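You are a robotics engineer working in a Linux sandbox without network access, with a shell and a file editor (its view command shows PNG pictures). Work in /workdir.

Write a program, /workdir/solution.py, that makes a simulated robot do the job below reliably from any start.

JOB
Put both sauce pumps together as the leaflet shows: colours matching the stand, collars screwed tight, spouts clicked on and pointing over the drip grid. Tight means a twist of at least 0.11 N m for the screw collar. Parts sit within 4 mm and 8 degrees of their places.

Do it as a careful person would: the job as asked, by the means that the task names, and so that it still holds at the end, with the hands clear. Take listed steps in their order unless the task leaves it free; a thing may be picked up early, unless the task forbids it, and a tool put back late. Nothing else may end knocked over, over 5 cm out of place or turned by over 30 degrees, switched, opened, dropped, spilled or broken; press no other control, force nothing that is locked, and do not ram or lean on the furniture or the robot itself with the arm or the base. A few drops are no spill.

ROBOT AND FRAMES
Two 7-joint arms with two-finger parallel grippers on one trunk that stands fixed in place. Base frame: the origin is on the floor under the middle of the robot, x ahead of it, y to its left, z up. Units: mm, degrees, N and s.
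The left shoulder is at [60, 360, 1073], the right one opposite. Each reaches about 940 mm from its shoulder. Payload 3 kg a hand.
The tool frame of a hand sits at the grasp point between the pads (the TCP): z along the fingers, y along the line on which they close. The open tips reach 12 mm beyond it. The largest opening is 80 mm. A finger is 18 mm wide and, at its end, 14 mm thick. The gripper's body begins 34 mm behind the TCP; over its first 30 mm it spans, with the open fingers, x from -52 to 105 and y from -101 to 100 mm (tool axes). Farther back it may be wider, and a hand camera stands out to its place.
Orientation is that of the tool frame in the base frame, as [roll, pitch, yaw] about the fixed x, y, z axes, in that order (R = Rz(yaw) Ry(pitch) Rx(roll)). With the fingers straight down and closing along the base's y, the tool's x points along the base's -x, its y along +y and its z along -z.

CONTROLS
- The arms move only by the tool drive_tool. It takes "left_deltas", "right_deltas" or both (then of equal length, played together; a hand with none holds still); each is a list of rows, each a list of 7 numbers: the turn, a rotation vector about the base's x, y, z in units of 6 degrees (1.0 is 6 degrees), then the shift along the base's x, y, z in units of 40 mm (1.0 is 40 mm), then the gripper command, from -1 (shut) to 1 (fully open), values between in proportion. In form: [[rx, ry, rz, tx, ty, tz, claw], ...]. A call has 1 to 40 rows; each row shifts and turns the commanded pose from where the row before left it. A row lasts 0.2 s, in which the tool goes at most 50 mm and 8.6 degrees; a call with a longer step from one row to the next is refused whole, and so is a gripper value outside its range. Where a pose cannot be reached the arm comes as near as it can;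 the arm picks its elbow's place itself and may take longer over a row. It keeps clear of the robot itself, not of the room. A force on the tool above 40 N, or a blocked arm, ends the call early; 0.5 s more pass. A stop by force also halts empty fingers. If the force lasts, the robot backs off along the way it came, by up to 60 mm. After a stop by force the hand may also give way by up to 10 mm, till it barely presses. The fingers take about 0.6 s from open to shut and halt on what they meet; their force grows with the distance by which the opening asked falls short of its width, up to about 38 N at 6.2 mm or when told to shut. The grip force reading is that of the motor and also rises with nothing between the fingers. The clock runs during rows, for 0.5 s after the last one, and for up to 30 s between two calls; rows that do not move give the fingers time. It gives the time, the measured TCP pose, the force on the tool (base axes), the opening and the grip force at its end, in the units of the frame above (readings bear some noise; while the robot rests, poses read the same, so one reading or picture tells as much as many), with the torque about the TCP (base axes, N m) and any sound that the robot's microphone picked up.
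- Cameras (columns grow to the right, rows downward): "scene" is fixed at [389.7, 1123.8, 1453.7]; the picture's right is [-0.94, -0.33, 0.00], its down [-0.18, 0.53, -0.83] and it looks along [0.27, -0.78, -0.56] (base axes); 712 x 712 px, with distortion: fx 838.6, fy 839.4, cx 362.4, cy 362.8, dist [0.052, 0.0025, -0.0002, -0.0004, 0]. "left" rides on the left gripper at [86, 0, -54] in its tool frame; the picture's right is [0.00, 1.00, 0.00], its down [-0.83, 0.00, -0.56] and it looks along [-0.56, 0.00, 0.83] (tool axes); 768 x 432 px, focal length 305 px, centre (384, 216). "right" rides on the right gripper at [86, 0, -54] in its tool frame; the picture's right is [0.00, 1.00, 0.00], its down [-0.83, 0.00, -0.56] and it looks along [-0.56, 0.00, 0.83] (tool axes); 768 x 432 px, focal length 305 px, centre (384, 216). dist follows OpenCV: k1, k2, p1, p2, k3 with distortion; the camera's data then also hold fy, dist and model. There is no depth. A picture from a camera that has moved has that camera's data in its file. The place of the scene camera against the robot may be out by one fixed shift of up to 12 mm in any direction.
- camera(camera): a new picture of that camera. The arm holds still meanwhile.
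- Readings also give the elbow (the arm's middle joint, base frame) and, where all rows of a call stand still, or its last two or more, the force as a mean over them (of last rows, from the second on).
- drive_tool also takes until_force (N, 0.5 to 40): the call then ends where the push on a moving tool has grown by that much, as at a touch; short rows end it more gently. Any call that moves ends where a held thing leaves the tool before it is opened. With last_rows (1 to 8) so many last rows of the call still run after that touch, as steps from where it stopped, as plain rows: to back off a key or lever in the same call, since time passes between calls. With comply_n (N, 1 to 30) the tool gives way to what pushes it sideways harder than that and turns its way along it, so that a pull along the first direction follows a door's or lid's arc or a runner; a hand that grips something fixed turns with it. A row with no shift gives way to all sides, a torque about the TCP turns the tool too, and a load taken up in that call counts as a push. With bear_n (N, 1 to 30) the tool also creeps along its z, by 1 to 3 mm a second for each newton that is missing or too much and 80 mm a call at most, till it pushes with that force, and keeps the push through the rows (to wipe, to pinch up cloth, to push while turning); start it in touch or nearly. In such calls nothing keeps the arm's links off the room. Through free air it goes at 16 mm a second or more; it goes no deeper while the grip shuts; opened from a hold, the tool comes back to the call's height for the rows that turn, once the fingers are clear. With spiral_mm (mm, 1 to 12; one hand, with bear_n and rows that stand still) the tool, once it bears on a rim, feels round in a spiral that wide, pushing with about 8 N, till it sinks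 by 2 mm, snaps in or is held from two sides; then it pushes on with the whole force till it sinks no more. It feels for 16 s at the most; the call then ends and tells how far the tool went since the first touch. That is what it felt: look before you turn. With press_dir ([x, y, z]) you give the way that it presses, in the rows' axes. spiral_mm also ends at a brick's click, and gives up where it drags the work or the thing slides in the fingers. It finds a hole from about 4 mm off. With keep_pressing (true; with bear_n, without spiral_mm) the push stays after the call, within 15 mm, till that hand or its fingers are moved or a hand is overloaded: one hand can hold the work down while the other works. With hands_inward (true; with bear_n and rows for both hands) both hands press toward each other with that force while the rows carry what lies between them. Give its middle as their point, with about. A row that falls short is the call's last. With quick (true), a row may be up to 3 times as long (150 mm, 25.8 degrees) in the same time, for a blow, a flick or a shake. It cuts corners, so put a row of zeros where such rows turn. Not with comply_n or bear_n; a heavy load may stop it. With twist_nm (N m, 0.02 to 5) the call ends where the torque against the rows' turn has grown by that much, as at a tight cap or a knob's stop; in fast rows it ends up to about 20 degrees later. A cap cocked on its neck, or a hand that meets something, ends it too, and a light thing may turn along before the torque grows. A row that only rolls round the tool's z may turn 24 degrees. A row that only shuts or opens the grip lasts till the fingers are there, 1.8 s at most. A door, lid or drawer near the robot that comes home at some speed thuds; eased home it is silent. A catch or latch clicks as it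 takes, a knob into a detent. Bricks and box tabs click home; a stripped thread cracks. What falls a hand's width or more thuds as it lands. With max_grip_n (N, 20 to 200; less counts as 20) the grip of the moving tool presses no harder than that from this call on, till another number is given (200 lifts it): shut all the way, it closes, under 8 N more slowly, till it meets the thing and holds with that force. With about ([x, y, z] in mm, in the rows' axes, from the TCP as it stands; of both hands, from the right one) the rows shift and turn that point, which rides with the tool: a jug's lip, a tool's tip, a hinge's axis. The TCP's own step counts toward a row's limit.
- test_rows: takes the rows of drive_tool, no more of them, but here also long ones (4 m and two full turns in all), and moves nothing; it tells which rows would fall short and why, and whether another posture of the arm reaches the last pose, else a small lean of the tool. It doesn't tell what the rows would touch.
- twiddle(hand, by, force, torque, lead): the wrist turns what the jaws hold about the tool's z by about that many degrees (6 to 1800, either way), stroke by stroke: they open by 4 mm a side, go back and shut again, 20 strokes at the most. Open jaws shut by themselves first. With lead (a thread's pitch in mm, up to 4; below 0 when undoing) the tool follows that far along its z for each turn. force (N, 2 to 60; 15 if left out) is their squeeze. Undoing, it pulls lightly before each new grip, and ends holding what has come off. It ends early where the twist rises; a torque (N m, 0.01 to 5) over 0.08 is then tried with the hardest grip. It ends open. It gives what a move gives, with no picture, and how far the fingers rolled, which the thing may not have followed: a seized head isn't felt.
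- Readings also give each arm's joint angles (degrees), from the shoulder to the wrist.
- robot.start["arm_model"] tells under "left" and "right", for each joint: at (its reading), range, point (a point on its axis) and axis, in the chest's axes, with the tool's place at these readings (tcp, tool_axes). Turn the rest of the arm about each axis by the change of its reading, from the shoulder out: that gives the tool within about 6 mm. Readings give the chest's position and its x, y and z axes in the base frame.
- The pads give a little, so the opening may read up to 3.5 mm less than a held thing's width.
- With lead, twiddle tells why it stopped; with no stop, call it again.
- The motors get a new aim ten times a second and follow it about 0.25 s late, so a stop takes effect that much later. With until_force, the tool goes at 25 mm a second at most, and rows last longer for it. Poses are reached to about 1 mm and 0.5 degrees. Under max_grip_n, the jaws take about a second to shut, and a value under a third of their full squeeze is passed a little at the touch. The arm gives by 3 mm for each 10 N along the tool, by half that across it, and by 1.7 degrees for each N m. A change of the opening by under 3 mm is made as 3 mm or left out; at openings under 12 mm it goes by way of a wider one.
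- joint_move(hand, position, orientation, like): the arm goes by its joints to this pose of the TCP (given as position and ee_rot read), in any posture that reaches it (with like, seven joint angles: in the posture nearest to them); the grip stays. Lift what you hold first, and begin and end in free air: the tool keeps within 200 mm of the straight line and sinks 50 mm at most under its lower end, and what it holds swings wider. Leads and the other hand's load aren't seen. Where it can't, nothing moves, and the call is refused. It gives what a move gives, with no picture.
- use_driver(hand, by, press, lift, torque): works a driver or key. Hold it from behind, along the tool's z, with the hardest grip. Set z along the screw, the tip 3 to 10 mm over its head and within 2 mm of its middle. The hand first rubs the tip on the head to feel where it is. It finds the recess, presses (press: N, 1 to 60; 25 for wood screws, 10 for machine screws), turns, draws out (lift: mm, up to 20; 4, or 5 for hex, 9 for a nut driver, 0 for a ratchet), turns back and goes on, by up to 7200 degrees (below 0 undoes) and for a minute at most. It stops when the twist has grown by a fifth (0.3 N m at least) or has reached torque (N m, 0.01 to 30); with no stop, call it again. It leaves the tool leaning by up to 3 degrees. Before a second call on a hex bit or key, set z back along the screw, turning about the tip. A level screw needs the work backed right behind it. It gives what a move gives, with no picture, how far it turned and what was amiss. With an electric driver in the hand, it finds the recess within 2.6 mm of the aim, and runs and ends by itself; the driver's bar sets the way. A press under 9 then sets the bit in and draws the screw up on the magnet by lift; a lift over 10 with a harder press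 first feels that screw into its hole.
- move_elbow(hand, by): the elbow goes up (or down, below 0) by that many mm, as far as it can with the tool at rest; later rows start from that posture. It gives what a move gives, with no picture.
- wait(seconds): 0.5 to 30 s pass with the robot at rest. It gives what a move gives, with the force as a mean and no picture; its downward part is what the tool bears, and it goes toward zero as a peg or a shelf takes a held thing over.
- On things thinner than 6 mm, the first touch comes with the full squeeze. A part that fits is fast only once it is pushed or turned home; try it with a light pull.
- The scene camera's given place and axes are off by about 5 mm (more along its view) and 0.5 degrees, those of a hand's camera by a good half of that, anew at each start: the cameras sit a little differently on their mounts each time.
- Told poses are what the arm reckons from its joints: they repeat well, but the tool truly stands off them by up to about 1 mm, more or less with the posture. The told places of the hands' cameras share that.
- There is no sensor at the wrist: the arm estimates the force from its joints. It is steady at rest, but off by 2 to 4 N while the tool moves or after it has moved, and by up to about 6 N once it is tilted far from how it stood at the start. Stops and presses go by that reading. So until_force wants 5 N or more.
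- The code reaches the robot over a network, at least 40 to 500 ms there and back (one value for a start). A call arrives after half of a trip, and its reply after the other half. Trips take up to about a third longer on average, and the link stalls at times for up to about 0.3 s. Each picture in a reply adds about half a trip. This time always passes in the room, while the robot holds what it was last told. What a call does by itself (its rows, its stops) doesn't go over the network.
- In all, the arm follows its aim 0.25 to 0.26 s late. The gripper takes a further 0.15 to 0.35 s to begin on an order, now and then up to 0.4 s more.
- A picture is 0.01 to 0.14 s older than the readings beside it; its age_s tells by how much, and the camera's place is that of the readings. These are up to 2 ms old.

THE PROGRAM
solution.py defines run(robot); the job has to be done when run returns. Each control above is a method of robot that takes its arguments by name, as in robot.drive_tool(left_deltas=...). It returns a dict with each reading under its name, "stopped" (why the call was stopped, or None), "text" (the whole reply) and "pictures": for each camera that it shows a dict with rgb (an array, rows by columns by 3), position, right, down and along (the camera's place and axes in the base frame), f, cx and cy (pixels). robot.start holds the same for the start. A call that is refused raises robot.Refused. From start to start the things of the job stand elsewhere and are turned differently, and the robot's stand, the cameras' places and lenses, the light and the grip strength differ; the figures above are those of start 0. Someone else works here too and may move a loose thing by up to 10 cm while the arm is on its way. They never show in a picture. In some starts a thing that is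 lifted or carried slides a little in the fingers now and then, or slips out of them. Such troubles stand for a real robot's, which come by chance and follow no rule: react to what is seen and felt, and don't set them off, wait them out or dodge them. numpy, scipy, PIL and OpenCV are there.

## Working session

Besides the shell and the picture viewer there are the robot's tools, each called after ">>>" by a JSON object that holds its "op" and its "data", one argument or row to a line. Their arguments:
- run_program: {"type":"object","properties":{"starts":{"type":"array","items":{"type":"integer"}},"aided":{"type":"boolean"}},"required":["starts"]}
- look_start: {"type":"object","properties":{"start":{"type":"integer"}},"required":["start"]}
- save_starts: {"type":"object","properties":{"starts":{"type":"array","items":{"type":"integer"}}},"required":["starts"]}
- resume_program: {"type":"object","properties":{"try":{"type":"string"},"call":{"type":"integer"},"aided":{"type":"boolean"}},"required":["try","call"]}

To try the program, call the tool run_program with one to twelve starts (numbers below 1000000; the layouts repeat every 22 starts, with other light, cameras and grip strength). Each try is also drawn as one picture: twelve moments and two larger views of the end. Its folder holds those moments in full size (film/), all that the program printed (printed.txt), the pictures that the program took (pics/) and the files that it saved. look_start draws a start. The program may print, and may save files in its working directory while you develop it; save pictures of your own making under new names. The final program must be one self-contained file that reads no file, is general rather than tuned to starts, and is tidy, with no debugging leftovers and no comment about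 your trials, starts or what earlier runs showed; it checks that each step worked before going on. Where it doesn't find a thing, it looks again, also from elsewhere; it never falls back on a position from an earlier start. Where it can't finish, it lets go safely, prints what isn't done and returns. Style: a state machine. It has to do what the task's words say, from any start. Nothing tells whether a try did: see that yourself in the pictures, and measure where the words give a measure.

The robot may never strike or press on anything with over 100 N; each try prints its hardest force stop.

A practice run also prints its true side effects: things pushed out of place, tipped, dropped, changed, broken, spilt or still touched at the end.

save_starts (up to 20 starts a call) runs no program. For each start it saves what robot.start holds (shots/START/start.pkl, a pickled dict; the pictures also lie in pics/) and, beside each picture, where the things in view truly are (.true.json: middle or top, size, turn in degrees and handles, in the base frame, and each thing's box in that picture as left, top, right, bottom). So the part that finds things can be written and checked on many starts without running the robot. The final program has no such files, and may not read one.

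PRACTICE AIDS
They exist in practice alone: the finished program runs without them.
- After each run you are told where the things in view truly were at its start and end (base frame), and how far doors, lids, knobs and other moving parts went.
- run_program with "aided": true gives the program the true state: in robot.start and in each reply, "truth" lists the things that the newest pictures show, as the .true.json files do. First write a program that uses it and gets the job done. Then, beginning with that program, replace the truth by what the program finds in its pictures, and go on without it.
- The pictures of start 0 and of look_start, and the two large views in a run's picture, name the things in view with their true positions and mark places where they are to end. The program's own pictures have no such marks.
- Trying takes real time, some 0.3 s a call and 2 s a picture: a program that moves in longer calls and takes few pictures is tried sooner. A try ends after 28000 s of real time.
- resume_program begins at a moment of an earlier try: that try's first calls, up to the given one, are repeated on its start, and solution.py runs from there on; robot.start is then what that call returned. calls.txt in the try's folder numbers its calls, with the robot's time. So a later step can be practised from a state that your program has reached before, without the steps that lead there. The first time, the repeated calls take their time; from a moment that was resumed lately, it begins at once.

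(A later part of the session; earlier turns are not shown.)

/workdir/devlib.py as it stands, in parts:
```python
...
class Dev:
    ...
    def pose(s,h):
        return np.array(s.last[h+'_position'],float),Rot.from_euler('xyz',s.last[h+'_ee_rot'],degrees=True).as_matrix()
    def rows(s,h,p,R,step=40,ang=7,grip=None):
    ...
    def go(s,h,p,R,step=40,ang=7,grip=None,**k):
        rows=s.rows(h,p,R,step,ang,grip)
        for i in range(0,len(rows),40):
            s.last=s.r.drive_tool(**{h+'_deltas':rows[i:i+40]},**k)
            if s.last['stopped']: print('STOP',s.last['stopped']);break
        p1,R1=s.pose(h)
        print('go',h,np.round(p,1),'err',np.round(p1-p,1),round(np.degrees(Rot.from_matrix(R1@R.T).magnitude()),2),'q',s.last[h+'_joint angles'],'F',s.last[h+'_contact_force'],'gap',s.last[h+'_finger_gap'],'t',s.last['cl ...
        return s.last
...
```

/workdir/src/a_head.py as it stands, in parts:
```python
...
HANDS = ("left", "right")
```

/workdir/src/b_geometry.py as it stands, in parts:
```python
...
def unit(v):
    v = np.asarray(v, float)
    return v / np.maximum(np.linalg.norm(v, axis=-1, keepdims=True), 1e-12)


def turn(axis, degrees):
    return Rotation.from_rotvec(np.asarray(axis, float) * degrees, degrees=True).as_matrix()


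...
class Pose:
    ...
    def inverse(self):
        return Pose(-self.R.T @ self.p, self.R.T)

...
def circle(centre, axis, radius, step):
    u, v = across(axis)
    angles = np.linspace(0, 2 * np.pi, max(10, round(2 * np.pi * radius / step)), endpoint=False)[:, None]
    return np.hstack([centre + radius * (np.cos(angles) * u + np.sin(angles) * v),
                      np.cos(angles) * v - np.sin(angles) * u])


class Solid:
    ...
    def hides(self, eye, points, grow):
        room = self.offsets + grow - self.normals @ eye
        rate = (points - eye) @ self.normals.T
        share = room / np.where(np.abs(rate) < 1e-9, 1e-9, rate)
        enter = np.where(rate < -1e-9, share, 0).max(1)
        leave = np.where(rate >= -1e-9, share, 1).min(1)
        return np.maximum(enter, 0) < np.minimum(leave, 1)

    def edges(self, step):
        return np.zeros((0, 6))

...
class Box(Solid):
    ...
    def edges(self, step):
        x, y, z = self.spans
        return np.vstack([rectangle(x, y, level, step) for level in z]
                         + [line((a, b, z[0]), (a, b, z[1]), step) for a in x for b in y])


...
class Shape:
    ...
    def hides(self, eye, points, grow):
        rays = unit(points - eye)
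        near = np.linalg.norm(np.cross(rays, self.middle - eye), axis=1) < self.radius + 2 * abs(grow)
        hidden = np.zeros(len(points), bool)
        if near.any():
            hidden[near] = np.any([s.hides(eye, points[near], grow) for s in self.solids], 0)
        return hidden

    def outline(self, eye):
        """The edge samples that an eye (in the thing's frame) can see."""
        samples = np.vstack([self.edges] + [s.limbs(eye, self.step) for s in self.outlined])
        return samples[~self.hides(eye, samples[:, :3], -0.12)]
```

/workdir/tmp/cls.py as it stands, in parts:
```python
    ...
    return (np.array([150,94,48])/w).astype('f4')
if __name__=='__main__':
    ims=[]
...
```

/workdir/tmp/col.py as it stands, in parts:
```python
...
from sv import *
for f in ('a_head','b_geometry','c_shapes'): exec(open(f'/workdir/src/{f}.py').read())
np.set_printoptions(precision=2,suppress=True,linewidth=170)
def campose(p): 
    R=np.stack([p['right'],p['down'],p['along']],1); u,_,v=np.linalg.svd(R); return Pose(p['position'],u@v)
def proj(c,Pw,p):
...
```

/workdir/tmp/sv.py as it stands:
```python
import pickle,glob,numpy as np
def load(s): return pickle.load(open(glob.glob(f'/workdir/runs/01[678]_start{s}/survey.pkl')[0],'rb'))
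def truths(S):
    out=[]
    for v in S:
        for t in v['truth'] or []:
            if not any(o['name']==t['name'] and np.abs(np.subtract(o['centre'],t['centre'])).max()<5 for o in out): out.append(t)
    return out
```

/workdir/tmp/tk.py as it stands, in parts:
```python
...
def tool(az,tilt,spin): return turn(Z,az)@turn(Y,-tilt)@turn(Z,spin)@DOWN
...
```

View /workdir/tmp/m.png

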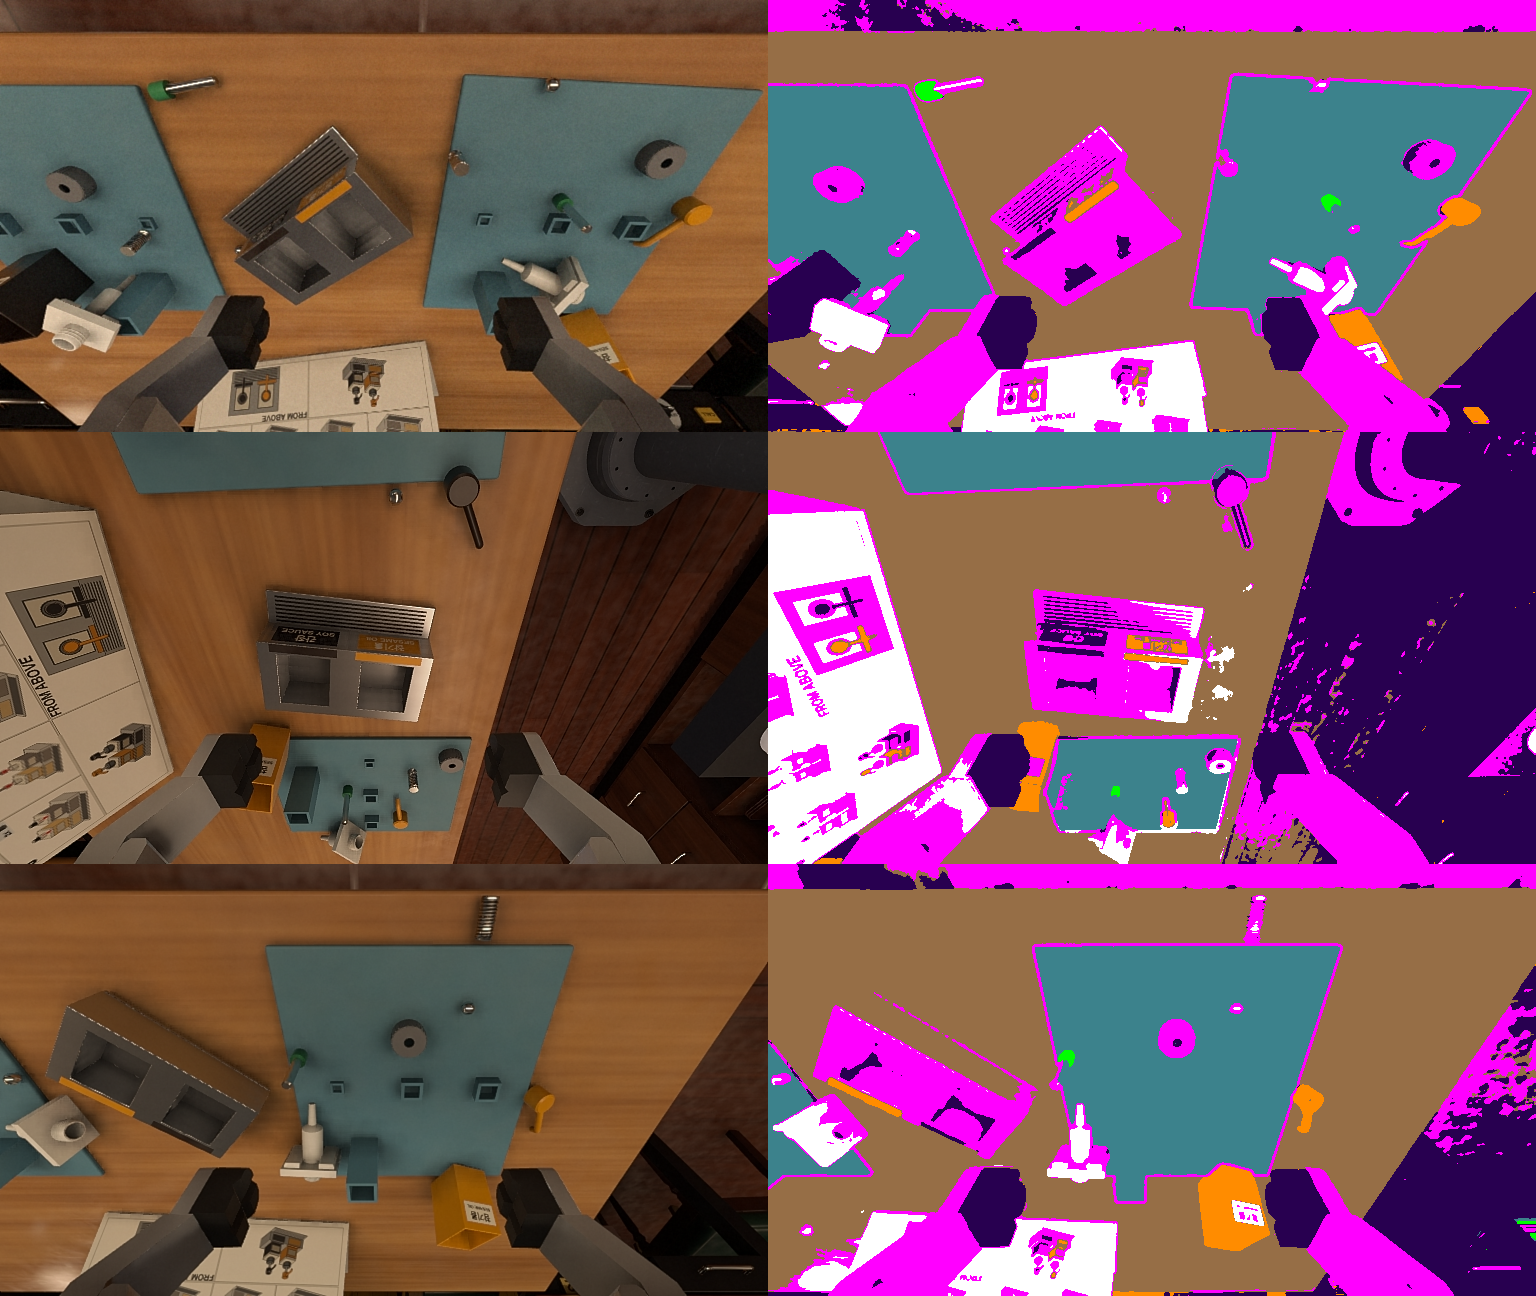

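```bash
cd /workdir
cat > src/e_views.py <<'EOF'


# --------------------------------------------------------------------------
# Pictures, and fitting the things' outlines to them
# --------------------------------------------------------------------------

UNKNOWN, WOOD, TEAL, ORANGE, GREEN, DARK, GREY, LIGHT = range(8)
WOOD_COLOUR, TEAL_COLOUR = np.array([(150, 94, 48), (85, 102, 97)])


def hues(pixels):
    r, g, b = np.moveaxis(pixels + np.float32(4), -1, 0)
    return np.log(r / g), np.log(g / b), g


def classify(rgb):
    """Names each pixel's colour, after balancing the picture on the table and the mats."""
    smooth = cv2.GaussianBlur(rgb.astype(np.float32), (0, 0), 0.8)
    sample = smooth[::4, ::4].reshape(-1, 3)
    red, yellow, level = hues(sample)
    wood = (np.abs(red - 0.47) < 0.12) & (np.abs(yellow - 0.63) < 0.15) & (level > 60)
    teal = (np.abs(red + 0.17) < 0.1) & (np.abs(yellow - 0.05) < 0.1) & (level > 60)
    gains = np.vstack([WOOD_COLOUR / sample[wood], TEAL_COLOUR / sample[teal], np.ones((100, 3))])
    red, yellow, level = hues(smooth * np.median(gains, 0).astype(np.float32))
    return np.select([(yellow > 0.9) & (red > 0.3) & (level > 22),
                      (red < 0.1) & (yellow - red > 0.5) & (yellow > 0.25) & (level > 25),
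                      (red < -0.1) & (level > 75) | (red < -0.15) & (level > 20),
                      level < 42, (red > 0.37) & (yellow > 0.42), level > 122],
                     [ORANGE, GREEN, TEAL, DARK, WOOD, LIGHT], GREY).astype(np.uint8)


def finger_corners(gap):
    """The corners of the convex pieces of both fingers, in the tool's frame."""
    pieces = ([(9.5, 0, 9.5), (9.5, 10, 9.5), (9.5, 0, -9), (11, 16, -9)],
              [(9.5, 5, -8), (11, 16, -8), (12, 12, -36), (12, 30, -26), (12, 30, -36)])
    return [np.array([(front * x, side * (gap / 2 + y), z) for x, y, z in piece for front in (1, -1)])
            for piece in pieces for side in (1, -1)]


class Correction:
    """An error of a camera's told pose, in the camera's own frame."""

    def __init__(self, spread):
        self.pose = Pose()
        self.spread = np.array(spread, float)


class View:
    def __init__(self, picture, mount, camera_in_tool, gap):
        self.told = camera_pose(picture)
        self.tool = self.told @ camera_in_tool.inverse()
        self.mount, self.gap = mount, gap
        self.drift = Correction([0.5, 0.5, 0.5, 0.05, 0.05, 0.05])
        self.focus = picture["f"]
        self.centre = np.array([picture["cx"], picture["cy"]]) - 0.5
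        self.tones = (1000 * cv2.GaussianBlur(np.sqrt(picture["rgb"] + np.float32(4)), (0, 0), 0.7)).astype(np.uint16)
        self.colours = classify(picture["rgb"])
        self.mask_fingers(5)

    @property
    def camera(self):
        return self.told @ self.mount.pose @ self.drift.pose

    def mask_fingers(self, margin):
        self.blind = self.silhouette([self.tool(piece) for piece in finger_corners(self.gap)], margin)
        self.blind[:4] = self.blind[-4:] = self.blind[:, :4] = self.blind[:, -4:] = True

    def pixels(self, local):
        return self.centre + self.focus * local[..., :2] / np.maximum(local[..., 2:], 1)

    def read(self, image, pixels):
        column, row = np.moveaxis(np.clip(np.rint(pixels), 0, np.array(image.shape[::-1]) - 1).astype(int), -1, 0)
        return image[row, column]

    def silhouette(self, pieces, margin=0):
        """The pixels covered by convex pieces, each given by its corners."""
        mask = np.zeros(self.colours.shape, np.uint8)
        camera = self.camera
        for piece in pieces:
            local = camera.local(piece)
            front, back = local[local[:, 2] >= 10], local[local[:, 2] < 10, None]
            cuts = front + (back - front) * (front[:, 2:] - 10) / (front[:, 2:] - back[..., 2:])
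            if len(front):
                corners = self.pixels(np.vstack([front, cuts.reshape(-1, 3)]))
                cv2.fillConvexPoly(mask, cv2.convexHull(np.rint(4 * corners).astype(np.int32)), 1, shift=2)
        disc = cv2.getStructuringElement(cv2.MORPH_ELLIPSE, (2 * abs(margin) + 1,) * 2)
        return (cv2.dilate if margin >= 0 else cv2.erode)(mask, disc) > 0

    def visible(self, points, others):
        camera = self.camera
        local = camera.local(points)
        seen = (local[:, 2] > 25) & ~self.read(self.blind, self.pixels(local))
        for other in others:
            if seen.any():
                seen[seen] = ~other.shape.hides(other.pose.local(camera.p), other.pose.local(points[seen]), -0.7)
        return seen

    def find_edges(self, pixels, normals, width):
        """How far along each normal the likeliest edge lies, and its strength."""
        steps = np.arange(-width - 1, width + 1.01, 0.5)
        across_edge = pixels[:, None] + steps[:, None] * normals[:, None]
        along_edge = normals[:, None, ::-1] * (1, -1)
        profiles = sum(cv2.remap(self.tones, (across_edge + k * along_edge).astype(np.float32), None,
                                 cv2.INTER_CUBIC, borderMode=cv2.BORDER_REPLICATE) / 3000.0 for k in (-1.5, 0, 1.5))
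        slope = np.linalg.norm(profiles[:, 2:] - profiles[:, :-2], axis=2)
        before, here, after = slope[:, :-2], slope[:, 1:-1], slope[:, 2:]
        steps = steps[2:-2]
        merit = ((here >= before) & (here > after)) * np.minimum(here, 1) * np.exp(-0.5 * (steps / (0.6 * width)) ** 2)
        best = np.arange(len(pixels)), merit.argmax(1)
        curvature = np.minimum(before[best] - 2 * here[best] + after[best], -1e-6)
        offsets = steps[best[1]] + np.clip(0.25 * (before[best] - after[best]) / curvature, -0.5, 0.5)
        return offsets, here[best] * (merit[best] > 0)

    def match(self, thing, others, width):
        """The thing's visible outline: points, their gradients, pixel offsets to the edges found, weights."""
        camera = self.camera
        middle = camera.local(thing.middle)
        if np.linalg.norm(middle) > 520 + thing.shape.radius / 2 or middle[2] < -thing.shape.radius:
            return None
        samples = thing.shape.outline(thing.pose.local(camera.p))
        points = thing.pose(samples[:, :3])
        seen = self.visible(points, [other for other in others if other is not thing])
        if seen.sum() < 6:
            return None
        local = camera.local(points[seen])
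        pixels = self.pixels(local)
        tangents = unit(self.pixels(local + 0.1 * samples[seen, 3:] @ thing.pose.R.T @ camera.R) - pixels)
        normals = tangents[:, ::-1] * (-1, 1)
        offsets, strengths = self.find_edges(pixels, normals, width)
        depth = local[:, 2:]
        gradients = self.focus / depth * np.hstack([normals, -(normals * local[:, :2]).sum(1, keepdims=True) / depth])
        return local, gradients, offsets, np.clip((strengths - 0.1) / 0.4, 0, 1)


def camera_pose(picture):
    axes = np.stack([picture[name] for name in ("right", "down", "along")], 1)
    return Pose(picture["position"], Rotation.from_matrix(axes).as_matrix())


def nudge(step):
    """The pose of a shift (mm) and a rotation vector (degrees)."""
    return Pose(step[:3], Rotation.from_rotvec(step[3:], degrees=True).as_matrix())


class Freedom:
    """Things that may move as one in a fit, with the spreads of their shift and turn in the given frame."""

    def __init__(self, things, spread, frame=None):
        self.things = things
        self.spread = np.array(spread, float)
        self.frame = frame or Pose(things[0].middle)

    def move(self, step):
        motion = self.frame @ nudge(step) @ self.frame.inverse()
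        for thing in self.things:
            thing.pose = motion @ thing.pose


def fit(freedoms, views, others, widths=(5, 3, 2), corrections=()):
    """Moves the things, and corrects the cameras, till the outlines lie on the pictures' edges."""
    unknowns = list(freedoms) + list(corrections)
    columns = {unknown: np.arange(6) + 6 * i for i, unknown in enumerate(unknowns)}
    stiffness = np.concatenate([unknown.spread for unknown in unknowns]) ** -2.0
    total = np.zeros(len(stiffness))
    for width in widths:
        blocks = []
        for view, freedom in itertools.product(views, freedoms):
            camera = freedom.frame.inverse() @ view.camera
            for found in filter(None, (view.match(thing, others, width) for thing in freedom.things)):
                local, gradients, offsets, weights = found
                pull = gradients @ camera.R.T
                rows = [pull, np.radians(np.cross(camera(local), pull))]
                used = [columns[freedom]]
                for correction in (c for c in (view.mount, view.drift) if c in columns):
                    rows += [-gradients, -np.radians(np.cross(local, gradients))]
                    used.append(columns[correction])
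                blocks.append((np.hstack(rows), np.concatenate(used), offsets, weights))
        step = np.zeros(len(stiffness))
        for softness in np.geomspace(width, max(width / 4, 0.5), 4):
            system, right = np.diag(stiffness), -stiffness * total
            for rows, used, offsets, weights in blocks:
                trust = 0.5 * weights / (1 + ((offsets - rows @ step[used]) / softness) ** 2)
                system[np.ix_(used, used)] += rows.T * trust @ rows
                right[used] += rows.T @ (trust * offsets)
            step = np.linalg.solve(system, right)
        total += step
        for freedom in freedoms:
            freedom.move(step[columns[freedom]])
        for correction in corrections:
            correction.pose = correction.pose @ nudge(step[columns[correction]])


def edge_support(thing, views, others):
    """The share of the thing's visible outline that lies on an edge (None if it is out of sight)."""
    found = list(filter(None, (view.match(thing, others, 3) for view in views)))
    if not found:
        return None
    return float(np.concatenate([weights * np.exp(-0.5 * offsets ** 2) for _, _, offsets, weights in found]).mean())
EOF
cat > tmp/t1.py <<'EOF'
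import sys,time; sys.path.insert(0,'/workdir/tmp')
from sv import *
for f in ('a_head','b_geometry','c_shapes','e_views'): exec(open(f'/workdir/src/{f}.py').read())
np.set_printoptions(precision=2,suppress=True,linewidth=170)
def toolpose(r,h): return Pose(r[h+'_position'],Rotation.from_euler('xyz',r[h+'_ee_rot'],degrees=True).as_matrix())
def mkviews(S):
    mounts={h:Correction([3,3,5,.3,.3,.3]) for h in HANDS}; cit={}
    for v in S: cit.setdefault(v['hand'],toolpose(v['reply'],v['hand']).inverse()@camera_pose(v['pic']))
    V=[View(v['pic'],mounts[v['hand']],cit[v['hand']],v['reply'][v['hand']+'_finger_gap']) for v in S]
    for a,v in zip(V,S): a.rgb=v['pic']['rgb']; a.hand=v['hand']
    return V,mounts,cit
class T_:
    def __init__(s,shape,pose): s.shape=shape; s.pose=pose
    @property
    def middle(s): return s.pose(s.shape.middle)
def overlay(v,things,k=2,blind=True):
    im=cv2.resize(v.rgb,None,fx=k,fy=k,interpolation=cv2.INTER_CUBIC); c=v.camera
    if blind:
        cs,_=cv2.findContours(cv2.resize(v.blind.astype('u1'),None,fx=k,fy=k),cv2.RETR_LIST,cv2.CHAIN_APPROX_NONE); cv2.drawContours(im,cs,-1,(255,0,0),1)
    for t in things:
        e=t.pose(t.shape.outline(t.pose.local(c.p))[:,:3]); e=e[v.visible(e,[o for o in things if o is not t])]
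        for u in ((v.pixels(c.local(e))+.5)*k).astype(int): cv2.circle(im,(int(u[0]),int(u[1])),1,(0,255,255),-1)
    return im
if __name__=='__main__':
  for s in range(100,122):
    S=load(s); T=truths(S); t0=time.time(); V,mounts,cit=mkviews(S); t1=time.time()
    things=[]
    for t in T:
        P=Pose(t['centre'][:2]+[740],turn(Z,t['yaw']))
        if 'rack' in t['name']: things.append(T_(RACKS[1 if t['centre'][1]<100 else -1],P@Pose(rotation=turn(Z,90))))
        if 'stand' in t['name']: things.append(T_(STAND,P))
    p0=[t.pose for t in things]
    fit([Freedom([t],[5,5,.01,.001,.001,2]) for t in things],V,things,(8,5,3,2),list(mounts.values())+[v.drift for v in V])
    print(s,round(t1-t0,1),round(time.time()-t1,1),[((cit[h]@mounts[h].pose).p, mounts[h].pose.p) for h in HANDS],[ (t.pose.p-p.p)[:2] for t,p in zip(things,p0)],[round(edge_support(t,V,things),2) for t in things])
    if s==105: 
        for v in V: v.mask_fingers(0)
        cv2.imwrite('/workdir/tmp/m.png',np.vstack([overlay(V[i],things) for i in (14,5)])[...,::-1])
EOF
python3 tmp/t1.py | sed 's/array//g'
```

```text
100 0.3 0.4 [(([ 87.61,  -3.35, -52.67]), ([-3.25, -1.8 ,  1.05])), (([ 85.74,   0.83, -57.51]), ([ 1.18,  2.79, -2.23]))] [([ 0.21, -0.47]), ([-0.11,  1.13]), ([ 1.25, -0.58])] [0.82, 0.77, 0.8]
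101 0.3 0.4 [(([ 83.61,   2.29, -51.03]), ([2.58, 0.32, 4.84])), (([ 87.31,  -0.74, -58.94]), ([ 0.25,  2.27, -4.61]))] [([0.41, 0.65]), ([0.36, 1.14]), ([-0.44,  0.24])] [0.81, 0.77, 0.77]
102 0.3 0.5 [(([ 85.62,  -3.52, -52.01]), ([-2.73, -1.06,  2.95])), (([ 88.72,   1.26, -56.28]), ([ 1.96, -0.17, -3.53]))] [([0.23, 0.58]), ([-0.23,  1.03]), ([-0.05, -0.47])] [0.78, 0.77, 0.77]
103 0.3 0.4 [(([ 86.65,   1.32, -52.04]), ([ 1.56, -1.05,  2.32])), (([ 85.55,  -4.44, -51.52]), ([-3.26, -0.41,  2.46]))] [([-0.15,  0.94]), ([-0.01, -0.43]), ([0.31, 1.49])] [0.78, 0.76, 0.72]
104 0.3 0.5 [(([ 84.06,   2.56, -52.86]), ([2.95, 1.37, 2.68])), (([ 88.15,  -0.31, -58.14]), ([ 0.33,  1.25, -4.59]))] [([-0.01,  0.1 ]), ([-0.17, -0.66]), ([0.98, 0.95])] [0.82, 0.78, 0.79]
105 0.3 0.5 [(([ 87.36,   2.13, -59.33]), ([ 2.04,  1.94, -4.03])), (([ 83.89,  -2.6 , -52.66]), ([-1.8 ,  1.57,  1.29]))] [([0.23, 0.86]), ([0.04, 1.1 ]), ([-0.31, -0.97])] [0.79, 0.8, 0.73]
106 0.3 0.4 [(([ 88.23,  -0.01, -53.15]), ([ 0.09, -2.03,  0.61])), (([ 85.69,  -2.09, -55.1 ]), ([-0.99,  1.12, -0.21]))] [([-0.16, -0.51]), ([ 0.2 , -0.91]), ([-0.09,  0.66])] [0.79, 0.74, 0.76]
107 0.3 0.5 [(([ 85.9 ,   0.59, -56.22]), ([ 0.79,  1.9 , -0.86])), (([ 86.07,   1.21, -53.88]), ([1.71, 0.64, 0.34]))] [([-0.79,  0.05]), ([ 0.52, -0.96]), ([-0.24,  1.58])] [0.81, 0.8, 0.8]
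108 0.3 0.4 [(([ 87.12,   0.51, -57.31]), ([ 0.87,  1.21, -2.16])), (([ 88.97,  -0.62, -59.1 ]), ([-0.13,  1.33, -5.27]))] [([-0.43,  0.24]), ([ 0.51, -1.03]), ([-0.09,  1.48])] [0.79, 0.75, 0.76]
109 0.3 0.5 [(([ 87.49,  -0.87, -55.7 ]), ([-0.32, -0.17, -1.51])), (([ 85.2 ,   1.24, -52.31]), ([2.24, 0.16, 2.77]))] [([0.41, 0.41]), ([0.63, 1.08]), ([ 0.74, -0.13])] [0.8, 0.76, 0.8]
110 0.3 0.4 [(([ 91.64,   3.88, -60.71]), ([ 4.18, -0.83, -7.73])), (([ 84.85,   0.33, -49.96]), ([ 0.93, -0.75,  4.02]))] [([-0.3, -0.2]), ([0.62, 1.08]), ([ 0.6 , -0.99])] [0.81, 0.81, 0.78]
111 0.3 0.5 [(([ 86.34,   0.92, -55.55]), ([ 1.71,  0.46, -0.41])), (([ 87.5 ,  -0.37, -57.37]), ([ 0.33,  1.18, -3.33]))] [([ 0.66, -0.31]), ([0.02, 0.57]), ([-0.08, -0.46])] [0.79, 0.75, 0.79]
112 0.3 0.5 [(([ 88.27,  -1.58, -54.9 ]), ([-1.14, -1.16, -1.1 ])), (([ 87.77,   0.77, -57.74]), ([ 0.97,  1.49, -3.75]))] [([-1.05,  0.04]), ([-0.04, -0.26]), ([-0.59, -0.85])] [0.82, 0.8, 0.78]
113 0.3 0.5 [(([ 86.18,  -0.74, -55.37]), ([-0.34,  0.73, -0.32])), (([ 86.02,  -2.07, -50.57]), ([-1.18, -0.84,  2.07]))] [([-0.31,  0.3 ]), ([0.06, 1.36]), ([0.46, 0.02])] [0.79, 0.72, 0.77]
114 0.3 0.5 [(([ 83.56,   2.27, -48.51]), ([ 2.37, -1.1 ,  7.53])), (([ 84.3 ,   0.7 , -50.97]), ([1.89, 0.14, 3.7 ]))] [([0.08, 1.28]), ([0.87, 0.38]), ([0.23, 0.05])] [0.74, 0.81, 0.71]
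115 0.3 0.5 [(([ 89.02,  -0.29, -58.69]), ([-0.39, -0.01, -4.46])), (([ 85.65,   0.09, -55.94]), ([ 1.19,  2.03, -1.09]))] [([-0.56, -0.63]), ([-0.29,  1.04]), ([-0.04, -0.67])] [0.76, 0.73, 0.79]
116 0.3 0.4 [(([ 88.12,  -0.64, -56.96]), ([ 0.05,  0.1 , -2.48])), (([ 89.22,  -1.14, -55.85]), ([-0.22, -0.74, -3.41]))] [([-0.53,  0.48]), ([-0.63,  0.72]), ([-0.53,  0.16])] [0.83, 0.79, 0.77]
117 0.3 0.5 [(([ 84.67,   1.9 , -51.32]), ([ 2.25, -0.43,  4.22])), (([ 81.45,  -1.5 , -50.81]), ([-0.82,  2.88,  5.46]))] [([0.25, 0.24]), ([ 0.98, -0.94]), ([0.9 , 0.53])] [0.77, 0.79, 0.72]
118 0.3 0.5 [(([ 90.07,  -1.5 , -55.22]), ([-1.26, -2.85, -2.15])), (([ 83.71,  -2.52, -55.73]), ([-1.95,  3.06,  0.65]))] [([-0.07, -0.51]), ([0.41, 0.82]), ([ 0.44, -0.52])] [0.83, 0.78, 0.78]
119 0.3 0.4 [(([ 89.44,  -1.49, -56.59]), ([-1.07, -1.11, -2.92])), (([ 83.43,  -0.06, -51.67]), ([0.59, 1.5 , 3.79]))] [([-0.15, -0.52]), ([0.6, 0.8]), ([ 0.28, -0.3 ])] [0.8, 0.75, 0.77]
120 0.3 0.4 [(([ 89.22,   4.03, -58.51]), ([ 4.23, -0.05, -4.23])), (([ 80.57,   2.03, -49.67]), ([2.73, 2.96, 5.8 ]))] [([-0.51, -0.23]), ([-0.04,  0.72]), ([ 0.61, -1.5 ])] [0.8, 0.79, 0.73]
121 0.3 0.5 [(([ 86.38,   1.1 , -53.24]), ([ 1.74, -0.94,  1.61])), (([ 89.72,  -0.45, -55.92]), ([ 0.49, -0.97, -3.78]))] [([ 0.04, -0.09]), ([-0.16,  1.08]), ([-0.08, -0.85])] [0.8, 0.8, 0.79]
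```

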